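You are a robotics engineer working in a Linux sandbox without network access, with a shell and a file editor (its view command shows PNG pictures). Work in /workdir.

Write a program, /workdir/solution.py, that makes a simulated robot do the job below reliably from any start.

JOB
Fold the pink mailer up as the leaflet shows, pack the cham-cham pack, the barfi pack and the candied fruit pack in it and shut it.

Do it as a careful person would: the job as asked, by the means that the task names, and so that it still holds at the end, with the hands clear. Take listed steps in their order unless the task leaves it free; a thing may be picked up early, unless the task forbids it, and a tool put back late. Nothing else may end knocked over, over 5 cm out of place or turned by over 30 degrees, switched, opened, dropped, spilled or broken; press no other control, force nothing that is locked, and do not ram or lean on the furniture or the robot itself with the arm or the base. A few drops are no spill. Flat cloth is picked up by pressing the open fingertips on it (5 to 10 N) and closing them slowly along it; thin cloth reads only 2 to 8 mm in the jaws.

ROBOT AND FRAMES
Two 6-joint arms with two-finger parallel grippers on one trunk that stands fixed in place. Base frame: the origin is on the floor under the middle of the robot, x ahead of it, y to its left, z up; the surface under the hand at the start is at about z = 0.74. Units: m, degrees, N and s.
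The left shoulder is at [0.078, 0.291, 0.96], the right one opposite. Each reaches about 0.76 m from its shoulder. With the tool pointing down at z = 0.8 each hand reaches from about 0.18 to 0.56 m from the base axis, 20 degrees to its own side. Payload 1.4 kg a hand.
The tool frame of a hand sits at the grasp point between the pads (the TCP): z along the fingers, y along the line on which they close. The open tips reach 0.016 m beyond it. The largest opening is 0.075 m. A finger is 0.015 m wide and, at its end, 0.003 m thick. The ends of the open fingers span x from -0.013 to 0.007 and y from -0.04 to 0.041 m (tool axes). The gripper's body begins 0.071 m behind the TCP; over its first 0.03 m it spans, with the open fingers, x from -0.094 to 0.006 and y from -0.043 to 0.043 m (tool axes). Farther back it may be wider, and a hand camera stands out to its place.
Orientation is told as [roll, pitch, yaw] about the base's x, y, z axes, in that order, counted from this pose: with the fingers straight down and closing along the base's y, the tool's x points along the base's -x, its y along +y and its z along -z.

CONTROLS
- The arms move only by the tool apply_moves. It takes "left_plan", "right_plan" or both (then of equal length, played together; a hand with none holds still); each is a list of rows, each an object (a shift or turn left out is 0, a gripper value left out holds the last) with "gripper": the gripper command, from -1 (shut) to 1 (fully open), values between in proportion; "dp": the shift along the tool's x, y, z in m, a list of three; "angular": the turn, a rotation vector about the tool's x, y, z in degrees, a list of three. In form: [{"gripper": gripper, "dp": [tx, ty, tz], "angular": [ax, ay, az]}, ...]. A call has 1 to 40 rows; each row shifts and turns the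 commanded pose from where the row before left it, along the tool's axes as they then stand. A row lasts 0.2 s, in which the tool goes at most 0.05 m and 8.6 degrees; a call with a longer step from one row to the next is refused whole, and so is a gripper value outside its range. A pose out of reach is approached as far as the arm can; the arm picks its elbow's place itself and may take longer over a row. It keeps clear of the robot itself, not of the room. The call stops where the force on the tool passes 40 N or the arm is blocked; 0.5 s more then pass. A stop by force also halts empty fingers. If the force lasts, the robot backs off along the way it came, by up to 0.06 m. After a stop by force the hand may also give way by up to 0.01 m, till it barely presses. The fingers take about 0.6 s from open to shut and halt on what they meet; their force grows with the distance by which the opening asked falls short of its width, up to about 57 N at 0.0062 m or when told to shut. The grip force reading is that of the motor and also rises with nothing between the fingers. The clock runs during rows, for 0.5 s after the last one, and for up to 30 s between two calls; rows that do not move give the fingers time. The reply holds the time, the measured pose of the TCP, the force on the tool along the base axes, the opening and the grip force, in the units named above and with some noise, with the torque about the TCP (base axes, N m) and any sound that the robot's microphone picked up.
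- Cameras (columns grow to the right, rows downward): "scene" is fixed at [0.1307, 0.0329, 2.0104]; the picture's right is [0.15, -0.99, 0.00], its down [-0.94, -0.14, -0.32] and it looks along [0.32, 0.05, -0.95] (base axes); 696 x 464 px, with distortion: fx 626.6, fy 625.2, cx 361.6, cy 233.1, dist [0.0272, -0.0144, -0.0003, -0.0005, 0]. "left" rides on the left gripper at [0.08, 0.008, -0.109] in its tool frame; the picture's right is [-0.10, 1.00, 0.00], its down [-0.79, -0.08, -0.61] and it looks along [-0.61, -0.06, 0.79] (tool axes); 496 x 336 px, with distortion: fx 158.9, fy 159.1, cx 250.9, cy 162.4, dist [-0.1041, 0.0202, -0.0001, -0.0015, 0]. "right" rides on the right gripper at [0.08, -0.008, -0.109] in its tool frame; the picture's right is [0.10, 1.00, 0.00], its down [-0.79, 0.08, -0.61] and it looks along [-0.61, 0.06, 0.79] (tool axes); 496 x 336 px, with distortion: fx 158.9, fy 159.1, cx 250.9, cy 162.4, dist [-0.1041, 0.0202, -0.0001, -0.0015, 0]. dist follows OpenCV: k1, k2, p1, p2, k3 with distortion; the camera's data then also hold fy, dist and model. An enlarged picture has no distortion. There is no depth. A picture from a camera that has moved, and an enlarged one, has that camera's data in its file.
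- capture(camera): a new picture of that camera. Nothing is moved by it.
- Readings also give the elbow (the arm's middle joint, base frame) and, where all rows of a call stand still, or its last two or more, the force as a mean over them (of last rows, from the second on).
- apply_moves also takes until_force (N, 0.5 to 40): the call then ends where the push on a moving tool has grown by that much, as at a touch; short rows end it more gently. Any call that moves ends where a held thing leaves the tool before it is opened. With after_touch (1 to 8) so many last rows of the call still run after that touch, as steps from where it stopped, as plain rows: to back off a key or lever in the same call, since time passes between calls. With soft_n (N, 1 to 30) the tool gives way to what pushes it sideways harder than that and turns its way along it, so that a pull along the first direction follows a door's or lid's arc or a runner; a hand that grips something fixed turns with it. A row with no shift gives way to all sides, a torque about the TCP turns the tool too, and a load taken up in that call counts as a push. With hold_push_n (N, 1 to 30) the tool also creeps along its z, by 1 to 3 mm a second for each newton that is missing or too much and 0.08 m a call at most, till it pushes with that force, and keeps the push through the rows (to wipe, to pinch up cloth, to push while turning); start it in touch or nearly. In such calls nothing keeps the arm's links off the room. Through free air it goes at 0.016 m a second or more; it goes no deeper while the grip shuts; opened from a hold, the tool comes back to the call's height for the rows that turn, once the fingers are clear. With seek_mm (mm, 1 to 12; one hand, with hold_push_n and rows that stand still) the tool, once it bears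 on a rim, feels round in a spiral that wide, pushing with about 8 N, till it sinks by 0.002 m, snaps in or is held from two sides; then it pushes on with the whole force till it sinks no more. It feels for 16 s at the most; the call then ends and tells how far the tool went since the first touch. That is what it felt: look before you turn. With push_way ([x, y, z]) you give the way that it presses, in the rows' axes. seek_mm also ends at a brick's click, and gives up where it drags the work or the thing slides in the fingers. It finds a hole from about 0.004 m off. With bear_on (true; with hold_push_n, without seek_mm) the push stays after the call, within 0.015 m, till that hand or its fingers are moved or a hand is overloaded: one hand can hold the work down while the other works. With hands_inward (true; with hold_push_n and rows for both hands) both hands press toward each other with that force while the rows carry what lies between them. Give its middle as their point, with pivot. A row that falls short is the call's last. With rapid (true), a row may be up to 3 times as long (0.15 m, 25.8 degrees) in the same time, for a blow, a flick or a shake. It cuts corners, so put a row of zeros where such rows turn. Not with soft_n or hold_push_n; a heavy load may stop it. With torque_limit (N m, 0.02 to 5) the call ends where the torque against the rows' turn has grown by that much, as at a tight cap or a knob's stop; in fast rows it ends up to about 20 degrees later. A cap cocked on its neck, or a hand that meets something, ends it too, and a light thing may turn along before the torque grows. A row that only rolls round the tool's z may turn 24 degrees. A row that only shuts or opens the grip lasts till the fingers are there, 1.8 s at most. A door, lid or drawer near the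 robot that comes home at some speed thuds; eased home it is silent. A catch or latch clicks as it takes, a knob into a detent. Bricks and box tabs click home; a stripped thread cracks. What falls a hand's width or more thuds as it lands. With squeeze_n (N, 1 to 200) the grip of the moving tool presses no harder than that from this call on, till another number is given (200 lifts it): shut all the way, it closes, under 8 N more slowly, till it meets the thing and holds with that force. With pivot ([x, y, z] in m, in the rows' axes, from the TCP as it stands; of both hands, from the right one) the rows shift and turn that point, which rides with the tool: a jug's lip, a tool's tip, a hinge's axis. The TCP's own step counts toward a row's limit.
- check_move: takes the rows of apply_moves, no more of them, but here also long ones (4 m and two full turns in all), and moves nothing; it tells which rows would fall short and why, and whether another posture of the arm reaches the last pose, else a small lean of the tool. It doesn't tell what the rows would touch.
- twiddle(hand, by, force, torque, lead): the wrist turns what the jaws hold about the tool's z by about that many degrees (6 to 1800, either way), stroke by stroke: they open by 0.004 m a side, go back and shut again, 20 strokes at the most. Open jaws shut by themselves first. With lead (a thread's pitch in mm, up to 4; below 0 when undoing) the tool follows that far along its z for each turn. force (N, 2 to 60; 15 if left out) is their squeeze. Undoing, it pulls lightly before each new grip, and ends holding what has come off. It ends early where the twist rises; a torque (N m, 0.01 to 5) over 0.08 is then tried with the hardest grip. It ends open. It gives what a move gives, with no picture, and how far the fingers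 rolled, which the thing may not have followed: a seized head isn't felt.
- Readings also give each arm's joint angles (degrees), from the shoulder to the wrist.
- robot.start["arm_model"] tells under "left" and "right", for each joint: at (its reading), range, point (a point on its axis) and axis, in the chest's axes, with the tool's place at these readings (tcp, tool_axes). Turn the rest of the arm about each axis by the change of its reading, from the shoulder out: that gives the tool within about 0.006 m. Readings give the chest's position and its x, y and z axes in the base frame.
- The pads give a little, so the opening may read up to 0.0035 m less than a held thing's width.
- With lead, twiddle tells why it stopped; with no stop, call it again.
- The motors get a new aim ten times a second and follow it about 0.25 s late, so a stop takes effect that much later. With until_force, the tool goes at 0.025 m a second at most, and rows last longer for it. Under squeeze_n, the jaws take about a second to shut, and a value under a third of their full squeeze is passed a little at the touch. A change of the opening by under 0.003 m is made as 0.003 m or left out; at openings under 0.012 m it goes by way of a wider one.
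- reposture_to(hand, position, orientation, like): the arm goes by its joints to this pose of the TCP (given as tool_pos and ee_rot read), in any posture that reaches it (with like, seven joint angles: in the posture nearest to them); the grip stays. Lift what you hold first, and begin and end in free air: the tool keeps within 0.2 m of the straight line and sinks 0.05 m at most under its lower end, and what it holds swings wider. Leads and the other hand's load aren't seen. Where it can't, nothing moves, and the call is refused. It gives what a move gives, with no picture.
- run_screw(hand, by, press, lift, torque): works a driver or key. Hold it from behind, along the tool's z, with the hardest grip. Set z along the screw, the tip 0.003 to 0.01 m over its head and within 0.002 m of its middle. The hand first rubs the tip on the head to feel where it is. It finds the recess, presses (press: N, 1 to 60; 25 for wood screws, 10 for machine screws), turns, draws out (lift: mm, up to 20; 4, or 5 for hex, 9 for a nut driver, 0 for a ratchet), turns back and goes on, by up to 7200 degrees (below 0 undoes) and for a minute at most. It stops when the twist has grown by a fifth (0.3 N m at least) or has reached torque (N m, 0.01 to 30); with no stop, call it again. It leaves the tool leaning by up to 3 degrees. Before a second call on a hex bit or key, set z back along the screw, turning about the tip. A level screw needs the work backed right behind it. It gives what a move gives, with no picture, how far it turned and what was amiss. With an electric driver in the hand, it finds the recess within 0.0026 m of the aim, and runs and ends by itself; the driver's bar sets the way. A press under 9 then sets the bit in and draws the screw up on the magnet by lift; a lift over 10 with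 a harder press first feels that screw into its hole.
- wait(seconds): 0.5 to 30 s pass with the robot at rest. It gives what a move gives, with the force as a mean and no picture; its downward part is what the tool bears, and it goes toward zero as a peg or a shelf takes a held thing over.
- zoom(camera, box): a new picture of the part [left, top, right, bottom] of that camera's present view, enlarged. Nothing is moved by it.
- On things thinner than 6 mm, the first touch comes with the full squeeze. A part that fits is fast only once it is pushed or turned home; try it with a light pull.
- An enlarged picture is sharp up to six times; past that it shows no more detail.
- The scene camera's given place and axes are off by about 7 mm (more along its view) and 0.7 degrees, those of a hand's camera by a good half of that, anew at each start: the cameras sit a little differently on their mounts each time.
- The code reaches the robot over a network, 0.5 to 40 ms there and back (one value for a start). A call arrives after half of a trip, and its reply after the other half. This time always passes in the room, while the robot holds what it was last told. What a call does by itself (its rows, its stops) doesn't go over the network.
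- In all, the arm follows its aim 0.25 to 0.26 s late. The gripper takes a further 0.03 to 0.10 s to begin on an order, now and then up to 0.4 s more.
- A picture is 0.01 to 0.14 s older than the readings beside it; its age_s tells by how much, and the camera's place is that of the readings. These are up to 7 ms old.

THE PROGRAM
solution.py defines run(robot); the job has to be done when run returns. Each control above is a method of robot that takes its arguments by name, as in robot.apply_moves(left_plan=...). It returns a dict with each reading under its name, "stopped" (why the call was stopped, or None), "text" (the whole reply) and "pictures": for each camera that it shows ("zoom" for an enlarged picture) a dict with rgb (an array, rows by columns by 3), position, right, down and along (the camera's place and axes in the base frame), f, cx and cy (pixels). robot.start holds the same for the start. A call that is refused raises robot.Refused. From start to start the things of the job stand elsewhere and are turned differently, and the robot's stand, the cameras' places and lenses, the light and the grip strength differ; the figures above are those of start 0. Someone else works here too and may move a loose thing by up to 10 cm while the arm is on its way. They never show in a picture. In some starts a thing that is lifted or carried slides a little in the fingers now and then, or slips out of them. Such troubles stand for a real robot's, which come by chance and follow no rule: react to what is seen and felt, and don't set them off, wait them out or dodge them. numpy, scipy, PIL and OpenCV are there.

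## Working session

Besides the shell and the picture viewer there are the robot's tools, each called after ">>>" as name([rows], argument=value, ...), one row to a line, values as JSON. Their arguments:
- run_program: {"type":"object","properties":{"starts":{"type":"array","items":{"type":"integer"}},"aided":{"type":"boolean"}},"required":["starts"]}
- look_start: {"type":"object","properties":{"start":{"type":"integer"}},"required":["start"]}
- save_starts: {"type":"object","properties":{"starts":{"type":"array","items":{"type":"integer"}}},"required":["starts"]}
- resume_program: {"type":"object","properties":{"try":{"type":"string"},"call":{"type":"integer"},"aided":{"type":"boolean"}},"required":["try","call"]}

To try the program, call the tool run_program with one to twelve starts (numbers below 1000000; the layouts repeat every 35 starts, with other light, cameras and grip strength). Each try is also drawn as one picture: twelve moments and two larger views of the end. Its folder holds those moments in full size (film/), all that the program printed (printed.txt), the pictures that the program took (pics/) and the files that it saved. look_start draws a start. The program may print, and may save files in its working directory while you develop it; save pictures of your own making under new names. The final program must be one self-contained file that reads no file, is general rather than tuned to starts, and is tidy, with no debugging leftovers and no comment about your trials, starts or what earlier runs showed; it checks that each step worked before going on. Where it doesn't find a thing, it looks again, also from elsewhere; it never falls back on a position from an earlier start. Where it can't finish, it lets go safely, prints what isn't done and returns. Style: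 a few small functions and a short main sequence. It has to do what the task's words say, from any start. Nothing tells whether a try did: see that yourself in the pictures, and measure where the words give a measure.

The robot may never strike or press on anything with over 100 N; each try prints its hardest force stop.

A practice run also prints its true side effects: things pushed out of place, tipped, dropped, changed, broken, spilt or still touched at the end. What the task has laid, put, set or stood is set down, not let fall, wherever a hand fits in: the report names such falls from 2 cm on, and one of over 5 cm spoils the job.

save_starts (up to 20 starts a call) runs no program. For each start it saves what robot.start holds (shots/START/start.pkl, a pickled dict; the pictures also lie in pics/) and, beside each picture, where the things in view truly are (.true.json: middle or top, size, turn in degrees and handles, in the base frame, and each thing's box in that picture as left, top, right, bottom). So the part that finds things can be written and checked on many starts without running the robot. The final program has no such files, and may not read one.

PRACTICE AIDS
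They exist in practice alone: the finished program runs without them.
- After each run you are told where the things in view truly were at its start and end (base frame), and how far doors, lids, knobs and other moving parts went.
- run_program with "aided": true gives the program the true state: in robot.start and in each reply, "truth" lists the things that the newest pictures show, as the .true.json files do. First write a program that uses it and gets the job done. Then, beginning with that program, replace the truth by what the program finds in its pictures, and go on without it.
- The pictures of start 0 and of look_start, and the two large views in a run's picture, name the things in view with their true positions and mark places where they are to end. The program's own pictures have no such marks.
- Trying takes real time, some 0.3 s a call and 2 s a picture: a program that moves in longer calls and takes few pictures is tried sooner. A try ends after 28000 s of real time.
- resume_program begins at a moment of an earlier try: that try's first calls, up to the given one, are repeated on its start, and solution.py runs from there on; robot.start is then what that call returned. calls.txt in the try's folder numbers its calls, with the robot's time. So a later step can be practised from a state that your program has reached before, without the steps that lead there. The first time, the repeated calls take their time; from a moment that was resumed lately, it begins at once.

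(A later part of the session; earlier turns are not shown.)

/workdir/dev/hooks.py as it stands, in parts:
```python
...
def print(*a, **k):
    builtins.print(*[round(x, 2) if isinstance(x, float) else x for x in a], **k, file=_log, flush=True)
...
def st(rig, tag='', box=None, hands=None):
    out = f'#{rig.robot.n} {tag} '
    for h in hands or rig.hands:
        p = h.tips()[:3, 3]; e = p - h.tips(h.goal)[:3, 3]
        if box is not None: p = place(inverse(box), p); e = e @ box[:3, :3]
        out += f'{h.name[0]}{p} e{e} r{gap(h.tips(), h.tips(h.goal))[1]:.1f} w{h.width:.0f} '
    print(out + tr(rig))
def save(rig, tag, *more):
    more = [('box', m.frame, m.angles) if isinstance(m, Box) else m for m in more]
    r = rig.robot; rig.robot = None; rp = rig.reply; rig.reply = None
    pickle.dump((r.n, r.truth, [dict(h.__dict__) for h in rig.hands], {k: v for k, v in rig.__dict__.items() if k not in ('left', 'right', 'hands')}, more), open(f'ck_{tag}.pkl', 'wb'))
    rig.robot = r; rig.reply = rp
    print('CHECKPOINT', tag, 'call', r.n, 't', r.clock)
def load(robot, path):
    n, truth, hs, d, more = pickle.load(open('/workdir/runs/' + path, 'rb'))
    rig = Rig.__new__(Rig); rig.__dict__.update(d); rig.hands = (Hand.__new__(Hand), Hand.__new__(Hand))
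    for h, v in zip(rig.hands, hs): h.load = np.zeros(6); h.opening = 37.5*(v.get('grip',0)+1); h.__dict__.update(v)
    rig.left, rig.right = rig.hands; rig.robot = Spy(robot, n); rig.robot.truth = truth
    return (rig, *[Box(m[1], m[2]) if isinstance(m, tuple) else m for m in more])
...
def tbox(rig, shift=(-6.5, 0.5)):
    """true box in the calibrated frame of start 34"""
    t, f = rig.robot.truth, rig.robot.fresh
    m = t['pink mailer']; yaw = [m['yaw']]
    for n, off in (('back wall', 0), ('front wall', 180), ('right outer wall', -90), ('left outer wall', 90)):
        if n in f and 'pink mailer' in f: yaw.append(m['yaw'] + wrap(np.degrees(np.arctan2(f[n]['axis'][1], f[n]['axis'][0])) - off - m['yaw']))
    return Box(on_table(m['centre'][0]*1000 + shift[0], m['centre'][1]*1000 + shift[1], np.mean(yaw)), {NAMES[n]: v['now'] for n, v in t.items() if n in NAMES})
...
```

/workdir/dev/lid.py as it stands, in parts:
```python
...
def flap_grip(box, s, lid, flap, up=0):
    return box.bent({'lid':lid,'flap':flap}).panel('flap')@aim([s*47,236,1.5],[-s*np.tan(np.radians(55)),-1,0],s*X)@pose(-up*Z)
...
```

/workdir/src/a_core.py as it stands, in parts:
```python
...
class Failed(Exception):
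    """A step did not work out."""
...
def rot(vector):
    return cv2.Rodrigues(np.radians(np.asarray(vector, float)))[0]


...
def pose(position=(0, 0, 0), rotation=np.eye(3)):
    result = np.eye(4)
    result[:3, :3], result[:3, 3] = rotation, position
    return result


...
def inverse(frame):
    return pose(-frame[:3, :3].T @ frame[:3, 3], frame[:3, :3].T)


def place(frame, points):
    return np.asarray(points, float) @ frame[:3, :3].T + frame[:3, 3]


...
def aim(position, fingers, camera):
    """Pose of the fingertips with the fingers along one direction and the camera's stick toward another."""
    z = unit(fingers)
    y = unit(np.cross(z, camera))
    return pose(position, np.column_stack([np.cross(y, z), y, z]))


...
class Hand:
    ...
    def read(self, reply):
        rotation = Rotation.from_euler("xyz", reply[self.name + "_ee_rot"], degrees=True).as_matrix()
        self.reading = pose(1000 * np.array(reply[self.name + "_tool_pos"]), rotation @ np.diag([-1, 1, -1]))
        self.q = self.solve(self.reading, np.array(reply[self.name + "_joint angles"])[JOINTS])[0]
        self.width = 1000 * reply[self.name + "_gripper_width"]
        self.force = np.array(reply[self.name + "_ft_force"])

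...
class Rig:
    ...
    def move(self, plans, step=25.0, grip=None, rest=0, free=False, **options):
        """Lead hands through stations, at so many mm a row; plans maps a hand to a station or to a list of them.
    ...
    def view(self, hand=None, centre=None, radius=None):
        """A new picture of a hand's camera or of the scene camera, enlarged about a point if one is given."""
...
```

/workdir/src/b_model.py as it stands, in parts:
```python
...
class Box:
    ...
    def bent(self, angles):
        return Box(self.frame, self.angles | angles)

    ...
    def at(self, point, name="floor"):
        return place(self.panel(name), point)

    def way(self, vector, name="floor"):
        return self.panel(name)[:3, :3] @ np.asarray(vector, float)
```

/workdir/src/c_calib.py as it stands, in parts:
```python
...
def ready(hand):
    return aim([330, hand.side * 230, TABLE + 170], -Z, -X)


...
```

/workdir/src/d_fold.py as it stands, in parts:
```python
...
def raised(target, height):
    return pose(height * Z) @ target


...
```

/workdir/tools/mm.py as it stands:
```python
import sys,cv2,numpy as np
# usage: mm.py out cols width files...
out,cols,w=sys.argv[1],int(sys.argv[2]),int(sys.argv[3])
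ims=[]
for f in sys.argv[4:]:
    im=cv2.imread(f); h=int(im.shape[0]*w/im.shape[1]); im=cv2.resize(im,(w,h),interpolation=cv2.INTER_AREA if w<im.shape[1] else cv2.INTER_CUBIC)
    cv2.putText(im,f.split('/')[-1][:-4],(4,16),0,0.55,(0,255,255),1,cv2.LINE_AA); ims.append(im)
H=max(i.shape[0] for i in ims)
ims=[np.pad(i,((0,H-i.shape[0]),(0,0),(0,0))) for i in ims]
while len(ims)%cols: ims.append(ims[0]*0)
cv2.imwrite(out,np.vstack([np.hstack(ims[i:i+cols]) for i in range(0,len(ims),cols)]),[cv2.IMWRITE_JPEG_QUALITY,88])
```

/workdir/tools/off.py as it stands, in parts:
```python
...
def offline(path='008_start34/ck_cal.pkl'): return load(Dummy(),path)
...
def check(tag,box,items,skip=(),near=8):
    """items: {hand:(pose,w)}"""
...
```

```bash
cd /workdir; cat src/c_calib.py; cat dev/e21.py dev/e22.py dev/e23.py dev/e24.py dev/side.py dev/e31.py dev/pack.py dev/e33.py
```

```text
# ---------------------------------------------------------------- finding the flat blank, calibration

def table_grid(cell, x=(100, 900), y=(-650, 650), height=CARD):
    xs, ys = np.meshgrid(np.arange(*x, cell), np.arange(*y, cell))
    return np.dstack([xs, ys, np.full(xs.shape, TABLE + height)])


def search_blank(views):
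    """Coarse pose of the flat blank and the share of it that is seen pink."""
    grid = table_grid(5)
    pink, wood = np.zeros((2, *grid.shape[:2]), bool)
    for view in views:
        colours = np.nan_to_num(view.sample(view.project(grid)))
        pink |= (pinkness(colours) > 0.06) & (colours.mean(-1) > 55) & (colours[..., 0] > colours[..., 1] + 8)
        wood |= (colours[..., 0] - colours[..., 2] > 15) & (pinkness(colours) < 0.02)
    evidence = np.where(pink, 1, np.where(wood, -1, -0.1)).astype(np.float32)
    local = table_grid(5, (-300, 301), (-300, 301))[..., :2]
    flat = on_blank(local).astype(np.float32)
    area = flat.sum()
    flat = flat * 1.5 - 0.5 * cv2.dilate(flat, np.ones((7, 7)))
    best = (-np.inf, None)
    for angle in range(0, 360, 3):
        template = cv2.warpAffine(flat, cv2.getRotationMatrix2D((60, 60), -angle, 1), flat.shape)
        score = cv2.filter2D(evidence, -1, template, borderType=cv2.BORDER_CONSTANT)
        cell = np.unravel_index(score.argmax(), score.shape)
        best = max(best, (score[cell] / area, on_table(*grid[cell][:2], angle)), key=lambda b: b[0])
    return best[1], best[0]


def across(view, points, normals, frame=None):
    """Pixels of edge points and the outward unit normals of the edges in the picture."""
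    pixels = view.project(points, frame)
    along = unit(view.project(points + np.cross(Z, normals), frame) - pixels)
    return pixels, np.stack([-along[:, 1], along[:, 0]], 1)


def pink_edges(view, pixels, normals, reach):
    """Where pink ends along each normal, and whether it does."""
    steps = np.arange(-reach - 3, reach + 3.1, 0.5)
    colours = np.nan_to_num(view.sample(pixels[:, None] + steps[:, None] * normals[:, None]))
    level, pink = magenta(colours), pinkness(colours)
    valid = (pink[:, :-12] > 0.06) & (pink[:, 12:] < 0.04) & (colours[:, 12:].mean(-1) > 50)
    drop = (level[:, 4:-8] - level[:, 8:-4]) * np.exp(-0.3 * (steps[6:-6] / reach) ** 2)
    rows, peak = np.arange(len(pixels)), np.clip((drop * valid).argmax(1), 1, drop.shape[1] - 2)
    a, b, c = (drop[rows, peak + k] for k in (-1, 0, 1))
    shift = steps[6:-6][peak] + np.clip(0.25 * (a - c) / np.minimum(a + c - 2 * b, -1e-6), -0.5, 0.5)
    return pixels + shift[:, None] * normals, valid[rows, peak] & (b > 5)


def locate_camera(view, blank, reaches=(22, 16, 12, 8, 5, 3, 3)):
    """Pose of a camera that makes the flat blank's outline fit its picture, or None."""
    points, normals = place(blank, BLANK_RIM[0]), BLANK_RIM[1] @ blank[:3, :3].T
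    six = np.zeros(6)
    for reach in reaches:
        pixels, ways = across(view, points, normals, view.frame @ nudge(six))
        found, good = pink_edges(view, pixels, ways, reach)
        if good.sum() < 70:
            return None

        def misfit(six):
            offsets = view.project(points[good], view.frame @ nudge(six)) - found[good]
            return np.r_[(offsets * ways[good]).sum(1), six[:3] / 50, six[3:] / 10]

        fit = least_squares(misfit, six, loss="cauchy", f_scale=reach / 6, x_scale=[5, 5, 5, 1, 1, 1])
        six = fit.x
    return view.frame @ nudge(six) if np.median(np.abs(fit.fun)) < 0.5 else None


def fit_arms(rig, sightings, blank):
    """Joint offsets, bases and camera mounts that explain where the hand cameras saw the blank."""
    given = [(hand.offsets, hand.base, hand.mount) for hand in rig.hands]
    spread = np.r_[[30, 30, 5], np.tile([1, 1, 1, 2, 3, 4, 3, 3, 2, .3, .3, .01, 4, 4, 4, .4, .4, .4], 2)]

    def adopt(values):
        for hand, (offsets, base, mount), own in zip(rig.hands, given, values[3:].reshape(2, 18)):
            hand.offsets, hand.mount = offsets + own[:6], mount @ nudge(own[12:])
            hand.base = pose(own[6:9]) @ turn_about(hand.points[0], own[9:12]) @ base
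        return blank @ pose([*values[:2], 0], rot(values[2] * Z))

    def misfit(values):
        moved, errors = adopt(values), [values / spread]
        for hand, q, seen in sightings:
            error = inverse(hand.tips(q)) @ moved @ seen @ inverse(hand.mount)
            errors += [error[:3, 3] / 0.7, rot_vector(error) / 0.2]
        return np.concatenate(errors)

    fit = least_squares(misfit, np.zeros(len(spread)), loss="soft_l1", f_scale=1.5, x_scale=spread, ftol=1e-4)
    return adopt(fit.x), np.median(np.abs(fit.fun[len(spread):]))


def viewpoints(hand, blank):
    """Varied poses from which a hand's camera sees the blank, all on the hand's own side."""
    centre, result = place(blank, [0, 50, 0]), []
    for forward, sideways, height, roll, pitch, yaw in [
            (20, 130, 150, 10, 0, 0), (-40, 120, 110, 40, -10, 50), (40, 130, 100, 35, -25, -40),
            (-50, 160, 170, 5, 10, -70), (-60, 100, 120, 15, -30, -15), (10, 135, 90, 0, -15, 75),
            (60, 170, 140, 45, 5, 10), (0, 130, 100, 20, 12, 35)]:
        s = hand.side
        position = [np.clip(centre[0] + forward, 300, 500), np.clip(centre[1], -80, 80) + s * sideways, TABLE + height]
        target = pose(position, rot(-s * roll * X) @ rot(pitch * Y) @ rot(-s * yaw * Z) @ aim(Z, -Z, -X)[:3, :3])
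        while hand.joints_for(target, hand.goal)[1] > 1 or hand.joints_for(target, hand.goal)[0][2] < 25:
            target = blend(target, ready(hand), 0.15)
        result.append(target)
    return result


def ready(hand):
    return aim([330, hand.side * 230, TABLE + 170], -Z, -X)


def aside(hand):
    return aim([250, hand.side * 420, TABLE + 230], -Z, -X)


def calibrate(rig):
    """Find the flat blank and use it to calibrate both arms and all cameras; returns its pose."""
    rig.move({hand: aside(hand) for hand in rig.hands}, step=40, free=True)
    for _ in range(3):
        blank, score = search_blank([rig.view()])
        before = locate_camera(rig.view(None, place(blank, [0, 60, 0]), 270), blank)
        sightings = []
        for left, right in zip(*(viewpoints(hand, blank) for hand in rig.hands)):
            rig.move({rig.left: left, rig.right: right}, step=35, rest=1, free=True)
            for hand in rig.hands:
                seen = locate_camera(rig.view(hand), blank)
                if seen is not None:
                    sightings.append((hand, hand.q, inverse(blank) @ seen))
        rig.move({hand: aside(hand) for hand in rig.hands}, step=40, free=True)
        after = locate_camera(rig.view(None, place(blank, [0, 60, 0]), 270), blank)
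        moved, misfit = fit_arms(rig, sightings, blank)
        print("calib", score, len(sightings), misfit, gap(before, after))
        rig.scene = moved @ inverse(blank) @ after
        return moved
def exp(robot):
    rig,B=load(robot,'008_start34/ck_cal.pkl'); L,R=rig.hands
    G=on_table(430,0,-90)
    b=Box(B)
    for i in range(1):
        drag(rig,b.frame,G,{L:(-120,0),R:(120,0)}); st(rig,'drag',G); b=tbox(rig); print(b.frame[:3,3],angle_of(b.frame))
    rig.move({L:ready(L),R:ready(R)},free=True); W=b.way
    pry(rig,R,b.at([45,-109.3,0]),W(-Y),W(X),12,press_n=22,roll=27,squeeze=14,shove=6)
    b=tbox(rig); W=b.way; save(rig,'pry1',b)
    pry(rig,R,b.at([45,-109.3,0]),W(-Y),W(X),15,press_n=22,roll=35,squeeze=14,shove=5)
    b=tbox(rig); W=b.way; B=b.frame; save(rig,'pry2',b)
    a0=b.angles['front']
    f=lambda p,a: by_pad(lean(B,p,1,25,np.interp(a,[30,100],[28,5]),X),W(-Y),26)
    p0=place(inverse(B),b.at([45,-109.3,0],'front')); z0=max(p0[2]-12,2)
    rig.move({R:f(p0+[0,-12,25],0)},grip={R:26},free=True)
    H=lowest(lean(B,[-50,15,3],-1,25,8))
    press(rig,L,H,16)
    rig.move({R:[f([45,p0[1]-10,z0],0),(f([45,p0[1]+6,z0],0),W([0,2,0]))]},step=8); st(rig,'before',B)
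    for angles,r in (([a0+5,a0+15,50],49),([55,70,85],47),([100,115,130,145,155],45)):
        rig.move({R:swing(b,'front',(45,-51.5-r),f,angles,2.5,3)},step=8); st(rig,f'{angles[-1]}',B,[R])
    rig.robot.wait(seconds=8)
    rig.move({R:swing(b,'front',(45,-51.5-45),f,[140,120,100,80])},step=12); st(rig,'back',B)
    let_go(rig,R,40); let_go(rig,L,80); st(rig,'front done',B)
    b=tbox(rig); save(rig,'front',b)
def exp(robot):
    rig,b=load(robot,'033_start34/ck_pry2.pkl'); L,R=rig.hands
    W=b.way; B=b.frame; a0=b.angles['front']; U=18
    f=lambda p,a: by_pad(lean(B,p,1,33,np.interp(a,[30,100],[27,10]),X),W(-Y),26)
    p0=place(inverse(B),b.at([U,-109.3,0],'front')); z0=max(p0[2]-12,2)
    H=lowest(lean(B,[-30,16,3],-1,32,0))
    rig.move({R:f(p0+[0,-12,25],0),L:raised(H,60)},grip={R:26,L:0},free=True)
    press(rig,L,H,16)
    rig.move({R:[f([U,p0[1]-10,z0],0),(f([U,p0[1]+6,z0],0),W([0,2,0]))]},step=8); st(rig,'before',B)
    def both(path): return {R:path,L:[(H,-16*Z-F*[1,1,0]) for T,F in path]}
    for angles,r in (([a0+5,a0+15,50],47),([55,70,85],47),([97],47),([109],47),([121],47),([133],47),([145],47),([157],47)):
        rig.move(both(swing(b,'front',(U,-51.5-r),f,angles,3.5,2)),step=6); st(rig,f'{angles[-1]}',B)
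    rig.robot.wait(seconds=8)
    rig.move(both(swing(b,'front',(U,-51.5-44),f,[140,120,100,80])),step=12); st(rig,'back',B)
    let_go(rig,R,40); let_go(rig,L,80); st(rig,'front done',B)
    b=tbox(rig); save(rig,'front',b)
def exp(robot):
    rig,b=load(robot,'035_start34/ck_front.pkl'); L,R=rig.hands
    g=lambda F,z: lean(F,[35,-55,z],1,10,4,X)
    rig.move({R:g(b.frame,80),L:ready(L)},grip={R:45},free=True); rig.move({R:g(b.frame,35)},step=12); rig.move({R:g(b.frame,35)},grip={R:0},rest=3)
    G=on_table(380,0,-90)
    rig.move({R:g(G,35)},step=10,rest=1); rig.move({R:g(G,35)},grip={R:45},rest=2); rig.move({R:g(G,85)},free=True); st(rig,'carried',G)
    b=tbox(rig)
    for s,h,o in((1,R,L),(-1,L,R)):
        pry(rig,h,b.at([s*133.5,74,0]),b.way(s*X),b.way(-Y),10,roll=26,shove=2); b=tbox(rig)
        E=('back ear',s); B=b.frame; W=b.way
        f=lambda p,a: by_pad(lean(B,p,s,np.clip(60-a*0.5,12,36),5),W(s*X),26)
        H=lowest(lean(B,[-s*35,80,3],-s,22,5))
        rig.move({h:f([s*145,74,40],0),o:raised(H,70)},grip={o:0,h:26},step=30,free=True)
        press(rig,o,H,10)
        def both(path): return {h:path,o:[(H,-10*Z-F*[1,1,0]) for T,F in path]}
        rig.move({h:[f([s*141,74,1.5],0),(f([s*127,74,1.5],0),W([-2.5*s,0,0]))]},step=8); st(rig,'under',B,[h])
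        rig.move(both(swing(b,E,(s*(85+39),74),f,[12,24,36,50,70,90,110,130,145,157],1.5,2)),step=8); st(rig,'over',B)
        rig.robot.wait(seconds=8)
        rig.move(both(swing(b,E,(s*(85+39),74),f,[140,120,100,82])),step=12)
        rig.move({k:[k.tips(k.goal),raised(k.tips(k.goal),50),raised(k.tips(k.goal),80)] for k in rig.hands},step=15); st(rig,'done',B); b=tbox(rig)
        rig.move({k:ready(k) for k in rig.hands},step=35,free=True)
    b=tbox(rig); save(rig,'bears',b)
    for s,h,o in((1,R,L),(-1,L,R)):
        E=('front ear',s); B=b.frame
        H=lowest(lean(B,[-s*130,10,3],-s,15,0))
        def G(a,up=0): return raised(b.bent({E:a,'front':88}).panel(E)@aim([s*119,-76,1.5],Y,-s*X),up)
        rig.move({h:G(8,45),o:raised(H,80)},grip={o:0,h:40},step=30,free=True)
        press(rig,o,H,10)
        rig.move({h:G(8)},step=12); rig.move({h:G(8)},grip={h:0},rest=3); st(rig,'grip',B)
        for aa in ((20,40,60,80),(100,120,140,160)):
            rig.move({h:[G(a) for a in aa]},step=8,rest=1); st(rig,str(aa[-1]),B)
        rig.robot.wait(seconds=8)
        rig.move({h:[G(a) for a in(140,120,97)]},step=12); rig.move({h:G(97)},grip={h:25},rest=2)
        rig.move({k:[k.tips(k.goal),raised(k.tips(k.goal),50),raised(k.tips(k.goal),80)] for k in rig.hands},step=15); st(rig,'done',B); b=tbox(rig)
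        rig.move({k:ready(k) for k in rig.hands},step=35,free=True)
    b=tbox(rig); rig.view(R); rig.view(L); rig.view(None,place(B,[0,60,0]),270)
    save(rig,'ears',b)
def exp(robot):
    rig,b=load(robot,'036_start34/ck_ears.pkl'); L,R=rig.hands
    F=b.frame; W=b.way
    def ear(s,al,psi,along,out,up=0):
        p=place(inverse(F)@b.bent({'back':al}).panel('back'),[s*85,51.5+along,out+1.5]); return lean(F,p,s,0,psi)@pose(-up*Z)
    def loaded(T,al,M,P=5):
        c=b.at([0,51.5,1.5]); f=-P*Z; tq=(np.cross(c-T[:3,3],f)@W(X)+M)*W(X)
        return T,np.r_[f,tq/1000]
    rig.move({L:ear(-1,0,0,24,28,40)},grip={L:36},free=True); rig.move({L:ear(-1,0,0,24,28)},step=12); rig.move({L:ear(-1,0,0,24,28)},grip={L:0},rest=3); st(rig,'gripL',F,[L])
    rig.move({L:[loaded(ear(-1,a,a,24,28),a,M) for a,M in((10,250),(20,350),(30,250),(45,180))]},step=7,rest=1); st(rig,'45',F,[L])
    rig.move({R:ear(1,45,8,30,33,45)},grip={R:36},free=True); rig.move({R:ear(1,45,8,30,33)},step=12); rig.move({R:ear(1,45,8,30,33)},grip={R:0},rest=3); st(rig,'gripR',F)
    rig.move({L:ear(-1,45,45,24,28),R:loaded(ear(1,45,8,30,33),45,170)},grip={L:36},rest=1); rig.move({L:ear(-1,45,45,24,28,40)}); 
    rig.move({L:lean(F,[-130,-10,110],-1,10,35)},free=True); st(rig,'Loff',F)
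    rig.move({R:[loaded(ear(1,a,a-37,30,33),a,170) for a in(55,65,75,85,90)]},step=7,rest=1); st(rig,'90',F)
    save(rig,'back90',b)
    A=lean(F,[-85,10,18],-1,0,42)
    rig.move({L:A@pose(-55*Z)},grip={L:36},free=True); rig.move({L:A},step=12); rig.move({L:A},grip={L:0},rest=3); st(rig,'gripA',F)
    T=R.tips(R.goal); rig.move({R:T},grip={R:25},rest=2); rig.move({R:[T@pose(-45*Z),lean(F,[200,-8,90],1,30,33)]},free=True); st(rig,'Roff',F)
    rig.view(R); rig.view(None,place(F,[0,60,0]),270)
    save(rig,'held',b)
def polar(centre, r, a):
    return np.array(centre) + r*np.array([np.cos(np.radians(a)), np.sin(np.radians(a))])
def side_roll(rig, F, s, h, o, A, back=33, v=-6):
    W=lambda x: F[:3,:3]@np.asarray(x,float)
    def station(p, out, force=(0,0), opening=0):
        T=lean(F,[s*p[0],v,p[1]],s,out,back)
        return T@pose([5,0,0])@pose(np.sign(T[:3,1]@W(s*X))*opening/2*Y), W([s*force[0],0,force[1]]), opening
    def held(roll, press=0):
        return turn_about(place(F,[-s*88,0,0]), W(-s*roll*Y))@A, -press*Z
    def lifting(a, push):
        d=max(a,67)
        p=polar(polar((88.3,1.5),122,a),-17,d); p=polar(p,5,d-90)
        return station(p,np.interp(a,[60,95],[32,22]),polar(polar((0,0),push,a+90),-np.interp(a,[20,60],[2.5,0]),a))
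    def topping(a,push,opening=0,out=15):
        return station(polar(polar((86.5,60),45,a),3.5,a-90),out,polar((0,0),push,a+90),opening)
    def tucking(a,push,out):
        p=polar(polar((82,59.5),42,a),1.5,a-90)
        return station(p,out,polar((0,0),push,a+90),(96-p[0]))
    rig.move({o:held(8),h:station((228,40),32)},step=15,rest=1)
    rig.move({h:[station((222,16),32),station((200,14),32)]},step=12); st(rig,'under',F,[h])
    rig.move({o:held(0,5),h:lifting(17,1.5)},step=8)
    rig.move({h:[lifting(*a) for a in[(25,2),(35,1.5),(50,1.2),(65,1.2),(80,1.2),(92,1.2)]]},step=12); st(rig,'raised',F)
    rig.move({h:[topping(100,3,0,20),topping(115,4.5,0,18),topping(135,3),topping(135,3,45),topping(150,2.5,52,12),topping(165,2.5,56,10),topping(180,2.5,58,10)]},step=6); st(rig,'180',F)
    rig.move({h:[tucking(*a) for a in[(190,3,10),(205,3,10),(220,2.5,8),(235,2.5,6),(250,2.5,3),(258,2.5,0)]]},step=5,rest=1); st(rig,'tucked',F,[h])
    T=lambda z: lean(F,[s*86,v,z],s,0,back)@pose([5,0,0])
    rig.move({h:T(22)},rest=1)
    for k in range(3):
        rig.move({h:T(22)},grip={h:0},rest=4); tab(rig,'shut',s)
        rig.move({h:(T(22),-6*Z)},grip={h:7},rest=1)
        rig.move({h:(T(22),-6*Z)},grip={h:10.2},rest=2); tab(rig,'10.2',s)
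        rig.move({h:[(T(14),-4*Z),T(14)]},step=3); tab(rig,'stroke',s)
        rig.move({h:T(14)},grip={h:28},rest=2)
        rig.move({h:T(14)},grip={h:0},rest=6,squeeze_n=2); tab(rig,'feel',s); w=h.width
        rig.move({h:T(14)},grip={h:22},rest=1,squeeze_n=200)
        if w<12: break
    P=lean(F,[s*82,v,62],s,0,back)@pose([-5,0,0])
    rig.move({h:[T(14),T(14)@pose(-70*Z)]},free=True)
    rig.move({h:raised(P,12)},grip={h:0},rest=2,free=True)
    rig.move({h:[P,(P,-12*Z)]},step=6,rest=2); tab(rig,'pressed',s)
    rig.move({h:[P,raised(P,20)]},step=10); st(rig,'up',F)
def exp(robot):
    rig,F=load(robot,'045_start34/ck_side1.pkl'); L,R=rig.hands
    A=L.tips(L.goal)
    rig.move({L:A},grip={L:30},rest=2); rig.move({L:[A@pose(-55*Z),lean(F,[-200,-8,90],-1,30,33)]},free=True); st(rig,'Loff',F)
    F=tbox(rig).frame
    A=lean(F,[85,10,18],1,0,42)
    rig.move({R:A@pose(-72*Z)},grip={R:36},rest=1,free=True); rig.move({R:A},step=12); rig.move({R:A},grip={R:0},rest=3); st(rig,'gripA',F)
    side_roll(rig,F,-1,L,R,A)
    rig.move({R:A},grip={R:30},rest=2); rig.move({R:[A@pose(-72*Z),ready(R)],L:[L.tips(L.goal)@pose(-20*Z),ready(L)]},free=True); st(rig,'done',F)
    rig.view(R); rig.view(L); rig.view(None,place(F,[0,30,40]),200)
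    save(rig,'sides',tbox(rig))
PACKS={'cham-cham pack':((100,45,24),(9,13,3),18),'barfi pack':((75,40,20),(-29,12,27),18),'candied fruit pack':((40,55,20),(43,11,27),20)}
def tpack(rig,name):
    t=rig.robot.truth[name]
    return on_table(t['centre'][0]*1000-6.5,t['centre'][1]*1000+.5,t['yaw']+(90 if 'cand' in name else 0))
def grasp_for(hand,frame,height):
    best=None
    for pitch in (12,22,32):
        for turn in (0,180):
            local=pose(rotation=rot(turn*Z))@aim([0,0,height-11],-Z-np.tan(np.radians(pitch))*X,X)
            q,miss=hand.joints_for(frame@local,hand.joints_for(ready(hand),hand.zero)[0])
            if miss<1 and q[2]>25 and abs(q[5])<110: return frame@local,pitch
def pack(rig,F,name):
    size,spot,tilt=PACKS[name]; P=tpack(rig,name); h=rig.left if P[1,3]>F[1,3] else rig.right; s=-h.side
    G,pitch=grasp_for(h,P,size[2])
    rig.move({h:[raised(ready(h),-40),raised(G,70)]},grip={h:75},step=35,rest=1,free=True)
    rig.move({h:G},step=15,rest=1); rig.move({h:G},grip={h:0},rest=8,squeeze_n=7); st(rig,'gripped',None,[h])
    local=aim([0,0,size[2]-11],-Z-np.tan(np.radians(pitch))*s*X,s*X)
    D=F@pose(np.add(spot,[0,0,size[1]/2*np.sin(np.radians(tilt))]),rot(tilt*X))@local
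    up=D@pose(); above=pose((80-spot[2])*(F[:3,:3]@[0,-np.tan(np.radians(tilt)),1]))@D
    rig.move({h:[raised(G,90),pose(F[:3,:3]@[s*130,-25,20])@above,above]},step=30,rest=1,free=True); st(rig,'above',F,[h])
    rig.move({h:D},step=10,rest=2); st(rig,'down',F,[h])
    rig.move({h:D},grip={h:size[1]+7},rest=3,squeeze_n=200)
    rig.move({h:[above,pose(F[:3,:3]@[s*130,-25,20])@above,ready(h)]},step=25,free=True); st(rig,'out',F,[h])
    rig.view(h); t=rig.robot.truth[name]; b=tbox(rig)
    print(name,place(inverse(b.frame),np.array(t['centre'])*1000+[-6.5,.5,0]),t['yaw'],t['tilt'])
    return b.frame
def exp(robot):
    rig,b=load(robot,'046_start34/ck_sides.pkl'); L,R=rig.hands
    F=b.frame
    for n,(x,y,yaw) in {'cham-cham pack':(368,-308,-166),'barfi pack':(470,261,16),'candied fruit pack':(538,-327,36)}.items():
        rig.robot.truth[n]={'centre':[x/1000,y/1000,.75],'yaw':yaw,'tilt':0}
    for n in PACKS: F=pack(rig,F,n)
    save(rig,'packed',tbox(rig))
    fold_wing(rig,1,on_table(400,0,-90)); save(rig,'wing1')
    fold_wing(rig,-1); rig.view(R); save(rig,'wings')
    precrease(rig,1); save(rig,'creased')
    shut(rig,1)
```

```bash
cd /workdir; cat tools/off.py tools/last.sh tools/build.sh; cat runs/052_start34/log.txt; ls runs/052_start34 runs/052_start34/*/ | head -60
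```

```text
# offline: exec sources, load a checkpoint without robot
NOLOG=1
import glob
exec(''.join(open(f).read() for f in sorted(glob.glob('/workdir/src/*.py')))+open('/workdir/dev/hooks.py').read())
del print
class Dummy:
    start={}; Refused=Exception
def offline(path='008_start34/ck_cal.pkl'): return load(Dummy(),path)
def _seg(a,b,n): return np.linspace(a,b,n)
def hand_points(w):
    P=[];tag=[]
    def add(p,t): p=np.reshape(p,(-1,3)); P.append(p); tag.extend([t]*len(p))
    for s in(1,-1):
        for z in np.arange(0,-69,-4.):
            rear=np.interp(-z,[0,50,61,68],[-5.5,-52,-70,-95]); th=np.interp(-z,[0,25,68],[2.5,6.5,24])
            for x in np.linspace(6.3,rear,int((6.3-rear)/8)+2):
                f=1 if x>-15 else 0.5
                add([[x,s*w/2,z],[x,s*(w/2+th*f),z]],'tip' if z>-13 else 'finger')
    g=lambda xs,ys,zs: np.stack(np.meshgrid(xs,ys,zs),-1)
    add(g(_seg(-96,6.5,9),_seg(-w/2-36,w/2+36,8),[-68,-78]),'carriage')
    add(g(_seg(-96,6.5,9),_seg(-42,42,7),[-78,-102]),'body')
    for z in range(-110,-200,-15): add([[-44+29*np.cos(a),29*np.sin(a),z] for a in np.arange(0,6.28,.6)],'motor')
    add(g(_seg(-15,80,9),[0],[-138]),'stick'); add(g([72,102],[-20,20],[-122,-150]),'camera')
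    return np.vstack(P),np.array(tag)
def arm_points(h,q,w):
    P,t=hand_points(w); P=place(h.tips(q),P)
    _,pts,ax=h.chain(q+h.offsets); pts=place(h.base,pts); S=[];sph=np.array([[1,0,0],[-1,0,0],[0,1,0],[0,-1,0],[0,0,1],[0,0,-1]])
    for c,r in [(pts[4]+ax[4]*d,32) for d in(-60,-30,0,25)]+[(pts[3],38)]+[(p,32) for p in _seg(pts[3],pts[2],7)]: S.append(c+r*sph)
    S=np.vstack(S); return np.vstack([P,S]),np.r_[t,['wrist']*len(S)]
def panel_gap(box,name,P):
    l=place(inverse(box.panel(name)),P); o=PANELS[name][3]; a,b=o,np.roll(o,-1,0); d=b-a
    t=np.clip(((l[:,None,:2]-a)*d).sum(-1)/(d*d).sum(-1),0,1); e=np.linalg.norm(l[:,None,:2]-a-t[...,None]*d,axis=-1).min(1)*~inside(o,l)
    return np.hypot(e,np.maximum(abs(l[:,2]-1.5)-1.5,0))
from scipy.spatial import cKDTree
def check(tag,box,items,skip=(),near=8):
    """items: {hand:(pose,w)}"""
    out=f'{tag}:'; A={}
    for h,(T,w) in items.items():
        h.range[2,0]=18
        q,m=h.joints_for(T,h.goal)
        if m>1: q,m=min((h.joints_for(T,s) for s in(h.zero,np.array([0,30,100,0,90,0.]))),key=lambda r:r[1])
        if m<1: h.goal=q
        P,t=A[h]=arm_points(h,q,w); out+=f' {h.name[0]}{q.round().astype(int).tolist()}'+(f' MISS{m:.0f}' if m>1 else '')
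        body=t!='tip'; z=P[body,2]-TABLE; i=z.argmin()
        if t[body][i]!='finger' and z[i]<40: out+=f' table:{t[body][i]}{z[i]:.0f}'
        mid=(abs(P[:,1])<260)&(P[:,2]<1000)
        if P[mid,0].min()<190: out+=f' trunk x{P[mid,0].min():.0f}'
        for n in PANELS:
            if n in skip: continue
            d=panel_gap(box,n,P[body]); i=d.argmin()
            if d[i]<near: out+=f' {n}:{t[body][i]}{d[i]:.0f}'
    if len(A)==2:
        (P,t),(Q,u)=A.values(); d,j=cKDTree(Q).query(P); i=d.argmin(); out+=f' hands {t[i]}/{u[j[i]]} {d[i]:.0f}'
    print(out.replace("'",''))
#!/bin/bash
# last.sh [cols width first]: log of the last run and a montage of its pictures
cd /workdir; R=$(ls -d runs/* | tail -1); echo $R; cat $R/log.txt
[ -n "$1" ] && python3 tools/mm.py view/a.jpg $1 $2 $(ls $R/pics/*.png | grep -v '/000_' | tail -n ${3:-12})
exit 0
#!/bin/bash
# build.sh <exp files>: dev build
cd /workdir; cat src/*.py dev/hooks.py "$@" > solution.py; python3 -m py_compile solution.py
#260 near l[-15.8  62.5 122.4] e[ 1.5 -3.4 -0.3] r1.1 w0 r[ 17.   18.1 201.8] e[-0.9 -0.4 -2.1] r0.2 w0 [444 3 741 y-89 t0] B91 F90 li86 lw92 lo90 lt93 L16 ri89 rw94 rt90 T34
#261 (28, 72, 4) r[ 23.2 -21.4 148.4] e[5.4 7.5 1.6] r2.2 w0 [444 3 741 y-89 t0] B91 F90 li86 lw92 lo90 lt93 L37 ri89 rw94 rt90 T42
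#262 (30, 112, 4.5) r[ 25.4 -24.5 114.2] e[ 7.9  1.1 -7.5] r2.1 w0 [456 5 741 y-85 t0] B91 F90 li86 lw92 lt93 L60 ri89 rw94 ro90 rt90 T40
#263 A on l[-19.8  19.2  99.4] e[ -2.5 -12.5  -2.7] r2.8 w0 r[ 25.5 -24.6 114.1] e[ 8.   1.  -7.6] r2.1 w0 [456 5 741 y-85 t0] B91 F90 li86 lw92 lo90 lt93 L60 ri89 rw94 rt90 T40
#264 46 l[-22.5   1.5  86.8] e[ -5.2 -19.9  -8. ] r5.0 w0 r[ 25.7 -32.8  97.3] e[ 8.4  5.7 -1.4] r2.3 w0 [456 5 741 y-85 t0] B91 F90 li86 lw92 lo90 lt93 L71 ri89 rw94 rt90 T40
#265 58 l[-24.6  -4.   76.4] e[ -7.3 -19.2 -11.3] r5.2 w0 r[ 26.3 -36.5  81.8] e[9.  8.  1.8] r2.9 w0 [457 5 741 y-85 t0] B91 F90 li86 lw92 lo90 lt93 L80 ri89 rw94 rt90 T40
#266 68 l[-26.   -4.1  69.9] e[ -8.6 -15.7 -10.8] r4.3 w0 r[ 24.6 -35.4  72.7] e[ 7.3 11.2  8.7] r3.6 w0 [459 6 741 y-85 t0] B91 F90 li86 lw92 lo90 lt93 L86 ri89 rw94 rt90 T38
#267 B off l[-26.2  -5.   67. ] e[ -8.9 -14.   -6.3] r4.2 w0 r[ 16.3 -80.3  68.1] e[-0.9 -1.3  0.7] r0.1 w0 [459 6 741 y-85 t0] B91 F90 li86 lw92 lo90 lt93 L86 ri89 rw94 rt90 T31
#268 pressed l[-27.1  -5.3  64.4] e[ -9.8 -10.6   0.5] r3.4 w0 r[ 16.3 -80.4  68.1] e[-0.9 -1.4  0.7] r0.1 w0 [459 6 741 y-85 t0] B91 F90 li86 lw92 lo90 lt93 L87 ri89 rw94 rt90 T26
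#269 off l[-16.8   4.2 115.1] e[ 0.5 -0.2  1.1] r0.3 w0 r[ 16.2 -80.5  68.3] e[-1.  -1.4  0.8] r0.0 w0 [460 5 741 y-85 t0] B91 F90 li86 lw92 lo90 lt93 L76 ri89 rw94 rt90 T39
#272 end l[-229.6 -102.7  172.2] e[-1.9  2.2  2.2] r0.8 w0 r[ 231.3 -111.   169.1] e[-1.  -0.8 -0.9] r0.1 w0 [460 4 741 y-85 t0] li86 lw92 lo90 lt93 L52 rw94 ro90 rt90 T39
real 36.13 cpu 0.94
runs/052_start34:
calls.txt
film
film.png
log.txt
pics
printed.txt
solution.py

runs/052_start34/film/:
00_464s.png
01_464s.png
02_495s.png
03_495s.png
04_495s.png
05_524s.png
06_524s.png
07_553s.png
08_553s.png
09_553s.png
10_568s.png
11_568s.png

runs/052_start34/pics/:
318_right.json
318_right.png
319_left.json
319_left.png
```

View /workdir/view/a.jpg

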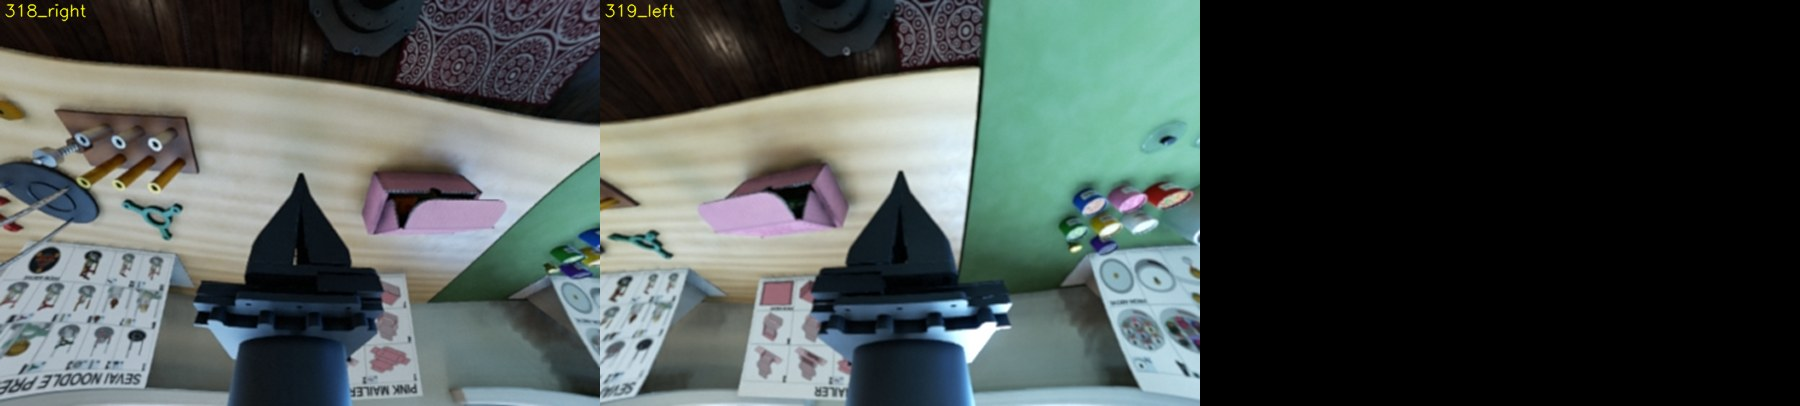

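```bash
cd /workdir
cat > dev/lid2.py <<'E'
def astride(box, s, lid, a, pitch, opening, load=(0,0,0), off=0, out=28):
    b=box.bent({'lid':lid}); turn=rot(pitch*X)
    tip=b.at([s*12,109.5+a,-off],'lid')-box.way(turn@Y)*opening/2
    return pose(tip,box.frame[:3,:3]@turn@aim(Z,[-s*np.tan(np.radians(out)),0,-1],s*X)[:3,:3]),box.way(load),opening
def crease_flap(rig,s):
    h=rig.right if s>0 else rig.left
    b=tbox(rig); F=b.frame
    rig.move({h:flap_grip(b,s,0,0,60)},grip={h:40},rest=1,free=True)
    rig.move({h:flap_grip(b,s,0,0)},step=12); rig.move({h:flap_grip(b,s,0,0)},grip={h:0},rest=3); st(rig,'flap gripped',F,[h])
    rig.move({h:[(flap_grip(b,s,0,a),-5*Z) for a in(0,20,40,60,74)]},step=8,rest=2); st(rig,'74',F,[h])
    rig.robot.wait(seconds=7)
    rig.move({h:[flap_grip(b,s,0,a) for a in(60,46)]},step=12); rig.move({h:flap_grip(b,s,0,46)},grip={h:30},rest=2)
    rig.move({h:[flap_grip(b,s,0,46,45),raised(flap_grip(b,s,0,30,45),30),astride(b,s,0,155,0,38,off=3)]},rest=1,free=True); st(rig,'over',F,[h])
def pinch_flap(rig,s):
    h=rig.right if s>0 else rig.left
    b=tbox(rig); F=b.frame
    for part in ([(135,0),(115,2.5)],[(100,4),(85,3.5)],[(70,2.5),(55,1)]):
        rig.move({h:[astride(b,s,0,a,0,38,-f*Z,off=3) for a,f in part]},step=6,rest=1); st(rig,f'{part[-1]}',F,[h])
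    if tbox(rig).angles['flap']<110: raise Failed('flap')
    rig.move({h:[astride(b,s,0,55,0,9)]},step=4,rest=2); st(rig,'pinched',F,[h])
def close(rig,s):
    h=rig.right if s>0 else rig.left
    b=tbox(rig); F=b.frame
    held=lambda l,*load: (*astride(b,s,l,55,l,7,load)[:2],0)
    rig.move({h:held(0,0,0,0)},rest=3); st(rig,'shut',F,[h])
    rig.move({h:[held(0,0,0,-5),held(15,0,-2,-6),held(30,0,-1.5,-6),held(42,0,-1,-5)]},step=8,rest=1); st(rig,'42',F,[h])
    push=lambda l,n: rot(l*X)@(-n*Y)
    for part in ([(46,57,42,14,2.5),(52,66,42,28,2.5)],[(60,70,38,36,2.3),(68,70,30,37,2.3)],[(72,70,18,46,2.3),(75,68,8,75,2.5)],[(83,66,8,75,3),(90,66,8,75,5)],[(90,66,8,75,12)]):
        rig.move({h:[astride(b,s,l,a,p,w,push(l,n)) for l,a,p,w,n in part]},step=5,rest=1); st(rig,f'{part[-1]}',F,[h])
    rig.move({h:[astride(b,s,90,66,8,75),astride(b,s,90,66,8,75,off=60)]},step=10); st(rig,'off',F,[h])
    rig.move({k:ready(k) for k in rig.hands},free=True); rig.view(rig.left); rig.view(rig.right); st(rig,'end',F)
E
cat > dev/e36.py <<'E'
def exp(robot):
    rig,=load(robot,'051_start34/ck_wings.pkl'); L,R=rig.hands
    rig.move({L:ready(L)},free=True)
    crease_flap(rig,1); save(rig,'flap74')
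    pinch_flap(rig,1); save(rig,'pinched')
    close(rig,1)
E
cat > /tmp/o2.py <<'E'
exec(open('/workdir/tools/off.py').read()); exec(open('/workdir/dev/lid.py').read()); exec(open('/workdir/dev/lid2.py').read())
rig,=offline('051_start34/ck_wings.pkl'); L,R=rig.hands; b=tbox(rig); print(b.frame[:3,3],b.angles)
for l,a,p,w,f in [(0,155,0,38,43),(0,55,0,38,140),(0,55,0,9,172),(42,55,42,7,175),(46,57,42,14,165),(52,66,42,28,135),(60,70,38,36,120),(68,70,30,37,115),(72,70,18,46,100),(75,68,8,75,100),(90,66,8,75,90)]:
    T,_,w=astride(b,1,l,a,p,w); check(f'{l},{a},{p},{w} front tip {place(inverse(b.frame),T[:3,3])-rot(p*X)@Y*w/2}',b.bent({'lid':l,'flap':f}),{R:(T,w)},near=6)
E
python3 /tmp/o2.py; tools/build.sh dev/lid.py dev/lid2.py dev/e36.py
```

```text
[434.5  -1.5 740. ] {'floor': 0.0, 'front': 89.2, 'back': 89.4, 'lid': -1.2, 'flap': -0.0, ('front ear', 1): 89.4, ('back ear', 1): 89.4, ('wing', 1): 94.5, ('outer', 1): 89.5, ('top', 1): 90.2, ('inner', 1): 89.1, ('front ear', -1): 89.4, ('back ear', -1): 89.4, ('wing', -1): 92.0, ('outer', -1): 89.5, ('top', -1): 92.9, ('inner', -1): 86.4}
0,155,0,38 front tip [ 12.   17.2 214.5]: r[31, 47, 41, 76, 67, -59]
0,55,0,38 front tip [ 12.   16.2 114.5]: r[31, 45, 67, 51, 67, -59] lid:finger0 flap:finger0
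0,55,0,9 front tip [ 12.   45.2 114.5]: r[30, 49, 61, 54, 66, -59] lid:finger0 flap:finger0
42,55,42,7 front tip [12.  11.7 97.1]: r[43, 25, 123, -18, 94, -62] lid:finger0 flap:finger0
46,57,42,14 front tip [12.   2.2 91.2]: r[44, 24, 125, -19, 95, -62] lid:finger1 flap:finger2
52,66,42,28 front tip [ 12.  -19.3  83.1]: r[46, 23, 128, -21, 96, -61] lid:finger2 flap:finger3
60,70,38,36 front tip [ 12.  -35.7  74.3]: r[46, 23, 128, -17, 94, -58] lid:finger4
68,70,30,37 front tip [ 12.  -44.   69.3]: r[44, 23, 123, -7, 89, -56]
72,70,18,46 front tip [ 12.  -57.5  69. ]: r[41, 25, 114, 8, 81, -53]
75,68,8,75 front tip [ 12.  -87.3  68.8]: r[40, 28, 107, 19, 74, -51]
90,66,8,75 front tip [ 12.  -88.1  51.2]: r[40, 30, 109, 16, 74, -51]
```

>>> resume_program(try="051_start34", call=247, aided=true)

```text
start 34: the program ran to its end; ended at 543 s after 12 calls; force stops 0; side effects: sweet box lid is still touched; sweet box flap is still touched; picture: runs/053_start34/film.png
truly, at the start (base frame, m): pink mailer middle [0.412, -0.018, 0.741], turned -97.0 degrees; cham-cham pack middle [0.368, -0.308, 0.752], turned -166.0 degrees; pink mailer inside top [0.416, -0.018, 0.743], turned -97.0 degrees; barfi pack middle [0.47, 0.261, 0.75], turned 16.0 degrees; candied fruit pack middle [0.538, -0.327, 0.75], turned 36.0 degrees; pink mailer left front ear middle [0.347, 0.099, 0.741], turned to -0.0 degrees (shut 90.0, open 0.0); pink mailer front wall middle [0.333, -0.007, 0.741], turned to 0.0 degrees (shut 90.0, open 0.0); pink mailer left outer wall middle [0.427, 0.099, 0.741], turned to -0.0 degrees (shut 90.0, open 0.0); pink mailer left wall top middle [0.431, 0.131, 0.741], turned to -0.0 degrees (shut 90.0, open 0.0); pink mailer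 left inner wall middle [0.435, 0.162, 0.741], turned to -0.0 degrees (shut 90.0, open 0.0); pink mailer right front ear middle [0.321, -0.114, 0.741], turned to -0.0 degrees (shut 90.0, open 0.0); pink mailer left back ear middle [0.504, 0.079, 0.741], turned to 0.0 degrees (shut 90.0, open 0.0); pink mailer right inner wall middle [0.39, -0.197, 0.741], turned to -0.0 degrees (shut 90.0, open 0.0); pink mailer right wall top middle [0.394, -0.166, 0.741], turned to -0.0 degrees (shut 90.0, open 0.0); pink mailer right outer wall middle [0.398, -0.134, 0.741], turned to -0.0 degrees (shut 90.0, open 0.0); pink mailer back wall middle [0.492, -0.028, 0.741], turned to -0.0 degrees (shut 90.0, open 0.0)
truly, at the end (base frame, m): pink mailer middle [0.447, 0.004, 0.741], turned -93.0 degrees; cham-cham pack middle [0.456, -0.003, 0.755], turned -92.0 degrees; pink mailer inside top [0.451, 0.003, 0.743], turned -93.0 degrees; barfi pack middle [0.453, 0.026, 0.777], turned -94.0 degrees; candied fruit pack middle [0.447, -0.033, 0.777], turned 178.0 degrees; pink mailer lid middle [0.5, 0.001, 0.849], turned to -0.6 degrees (shut 90.0, open 0.0); pink mailer tuck flap middle [0.482, 0.002, 0.915], turned to 52.2 degrees (shut 90.0, open 0.0); pink mailer right lid wing middle [0.476, -0.073, 0.85], turned to 94.3 degrees (shut 90.0, open 0.0); pink mailer left lid wing middle [0.483, 0.078, 0.85], turned to 91.9 degrees (shut 90.0, open 0.0); pink mailer right wall top middle [0.443, -0.081, 0.8], turned to 90.2 degrees (shut 90.0, open 0.0); pink mailer back wall middle [0.499, 0.001, 0.771], turned to 89.3 degrees (shut 90.0, open 0.0); pink mailer right inner wall middle [0.443, -0.078, 0.771], turned to 89.1 degrees (shut 90.0, open 0.0); pink mailer right outer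 wall middle [0.443, -0.085, 0.771], turned to 89.5 degrees (shut 90.0, open 0.0); pink mailer left wall top middle [0.451, 0.089, 0.799], turned to 92.9 degrees (shut 90.0, open 0.0); pink mailer front wall middle [0.395, 0.006, 0.77], turned to 89.5 degrees (shut 90.0, open 0.0); pink mailer left inner wall middle [0.451, 0.085, 0.771], turned to 86.4 degrees (shut 90.0, open 0.0)
truly, parts that move: pink mailer left front ear turns from 90 (shut) to 0 (open) degrees: -0 at the start, -0 to -0 on the way, -0 at the end; pink mailer front wall turns from 90 (shut) to 0 (open) degrees: 0 at the start, 0 to 89.5 on the way, 89.5 at the end; pink mailer left outer wall turns from 90 (shut) to 0 (open) degrees: -0 at the start, -0 to 89.5 on the way, 89.5 at the end; pink mailer left wall top turns from 90 (shut) to 0 (open) degrees: -0 at the start, -0 to 93 on the way, 92.9 at the end; pink mailer left inner wall turns from 90 (shut) to 0 (open) degrees: -0 at the start, -0 to 86.4 on the way, 86.4 at the end; pink mailer right front ear turns from 90 (shut) to 0 (open) degrees: -0 at the start, -0 to -0 on the way, -0 at the end; pink mailer left back ear turns from 90 (shut) to 0 (open) degrees: 0 at the start, 0 to 0 on the way, 0 at the end; pink mailer right inner wall turns from 90 (shut) to 0 (open) degrees: -0 at the start, -0 to 89.1 on the way, 89.1 at the end
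```

```bash
cd /workdir; tools/last.sh 3 600 3
```

```text
runs/053_start34
#251 flap gripped r[ 46.7  51.2 182.8] e[-0.3 -1.6 -3.2] r0.4 w2 [441 -2 741 y-91 t0] B90 F90 li86 lw92 lt93 L1 ri89 rw94 ro90 rt90 T-2
#252 74 r[ 48.   26.5 167.5] e[ 1.  -0.2  0.9] r0.3 w2 [441 -2 742 y-90 t0] B90 F90 li86 lw92 lt93 L2 ri89 rw94 ro90 rt90 T72
#256 over r[ 10.6  39.7 213.1] e[-1.4  1.3 -1.4] r0.5 w37 [442 1 741 y-91 t0] B90 F90 li86 lw92 lt93 L1 ri89 rw94 ro90 rt90 T41
CHECKPOINT flap74 call 256 t 536.9
#257 (115, 2.5) r[ 14.8  33.3 169.4] e[ 2.8 -4.  -5.1] r1.5 w37 [442 1 741 y-91 t0] B90 F90 li86 lw92 lt93 ri89 rw94 ro90 rt90 T41
#258 (85, 3.5) r[ 13.5  47.5 161.1] e[ 1.5 10.3 16.7] r3.6 w37 [442 1 742 y-91 t0] B90 F90 li86 lw92 lt93 L-6 ri89 rw94 ro90 rt90 T41
#259 (55, 1) r[ 13.2  42.9 121.6] e[1.2 5.7 7.1] r1.8 w38 [447 4 741 y-93 t0] B89 F90 li86 lw92 lt93 ri89 rw94 ro90 rt90 T52
Traceback (most recent call last):
  File "solution.py", line 684, in run
    try: exp(robot)
         ~~~^^^^^^^
  File "solution.py", line 811, in exp
    pinch_flap(rig,1); save(rig,'pinched')
    ~~~~~~~~~~^^^^^^^
  File "solution.py", line 794, in pinch_flap
    if tbox(rig).angles['flap']<110: raise Failed('flap')
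                                     ^^^^^^^^^^^^^^^^^^^^
<run_path>.Failed: flap

real 37.5 cpu 0.65ls: cannot access 'runs/053_start34/pics/*.png': No such file or directory
Traceback (most recent call last):
  File "/workdir/tools/mm.py", line 8, in <module>
    H=max(i.shape[0] for i in ims)
ValueError: max() iterable argument is empty
```

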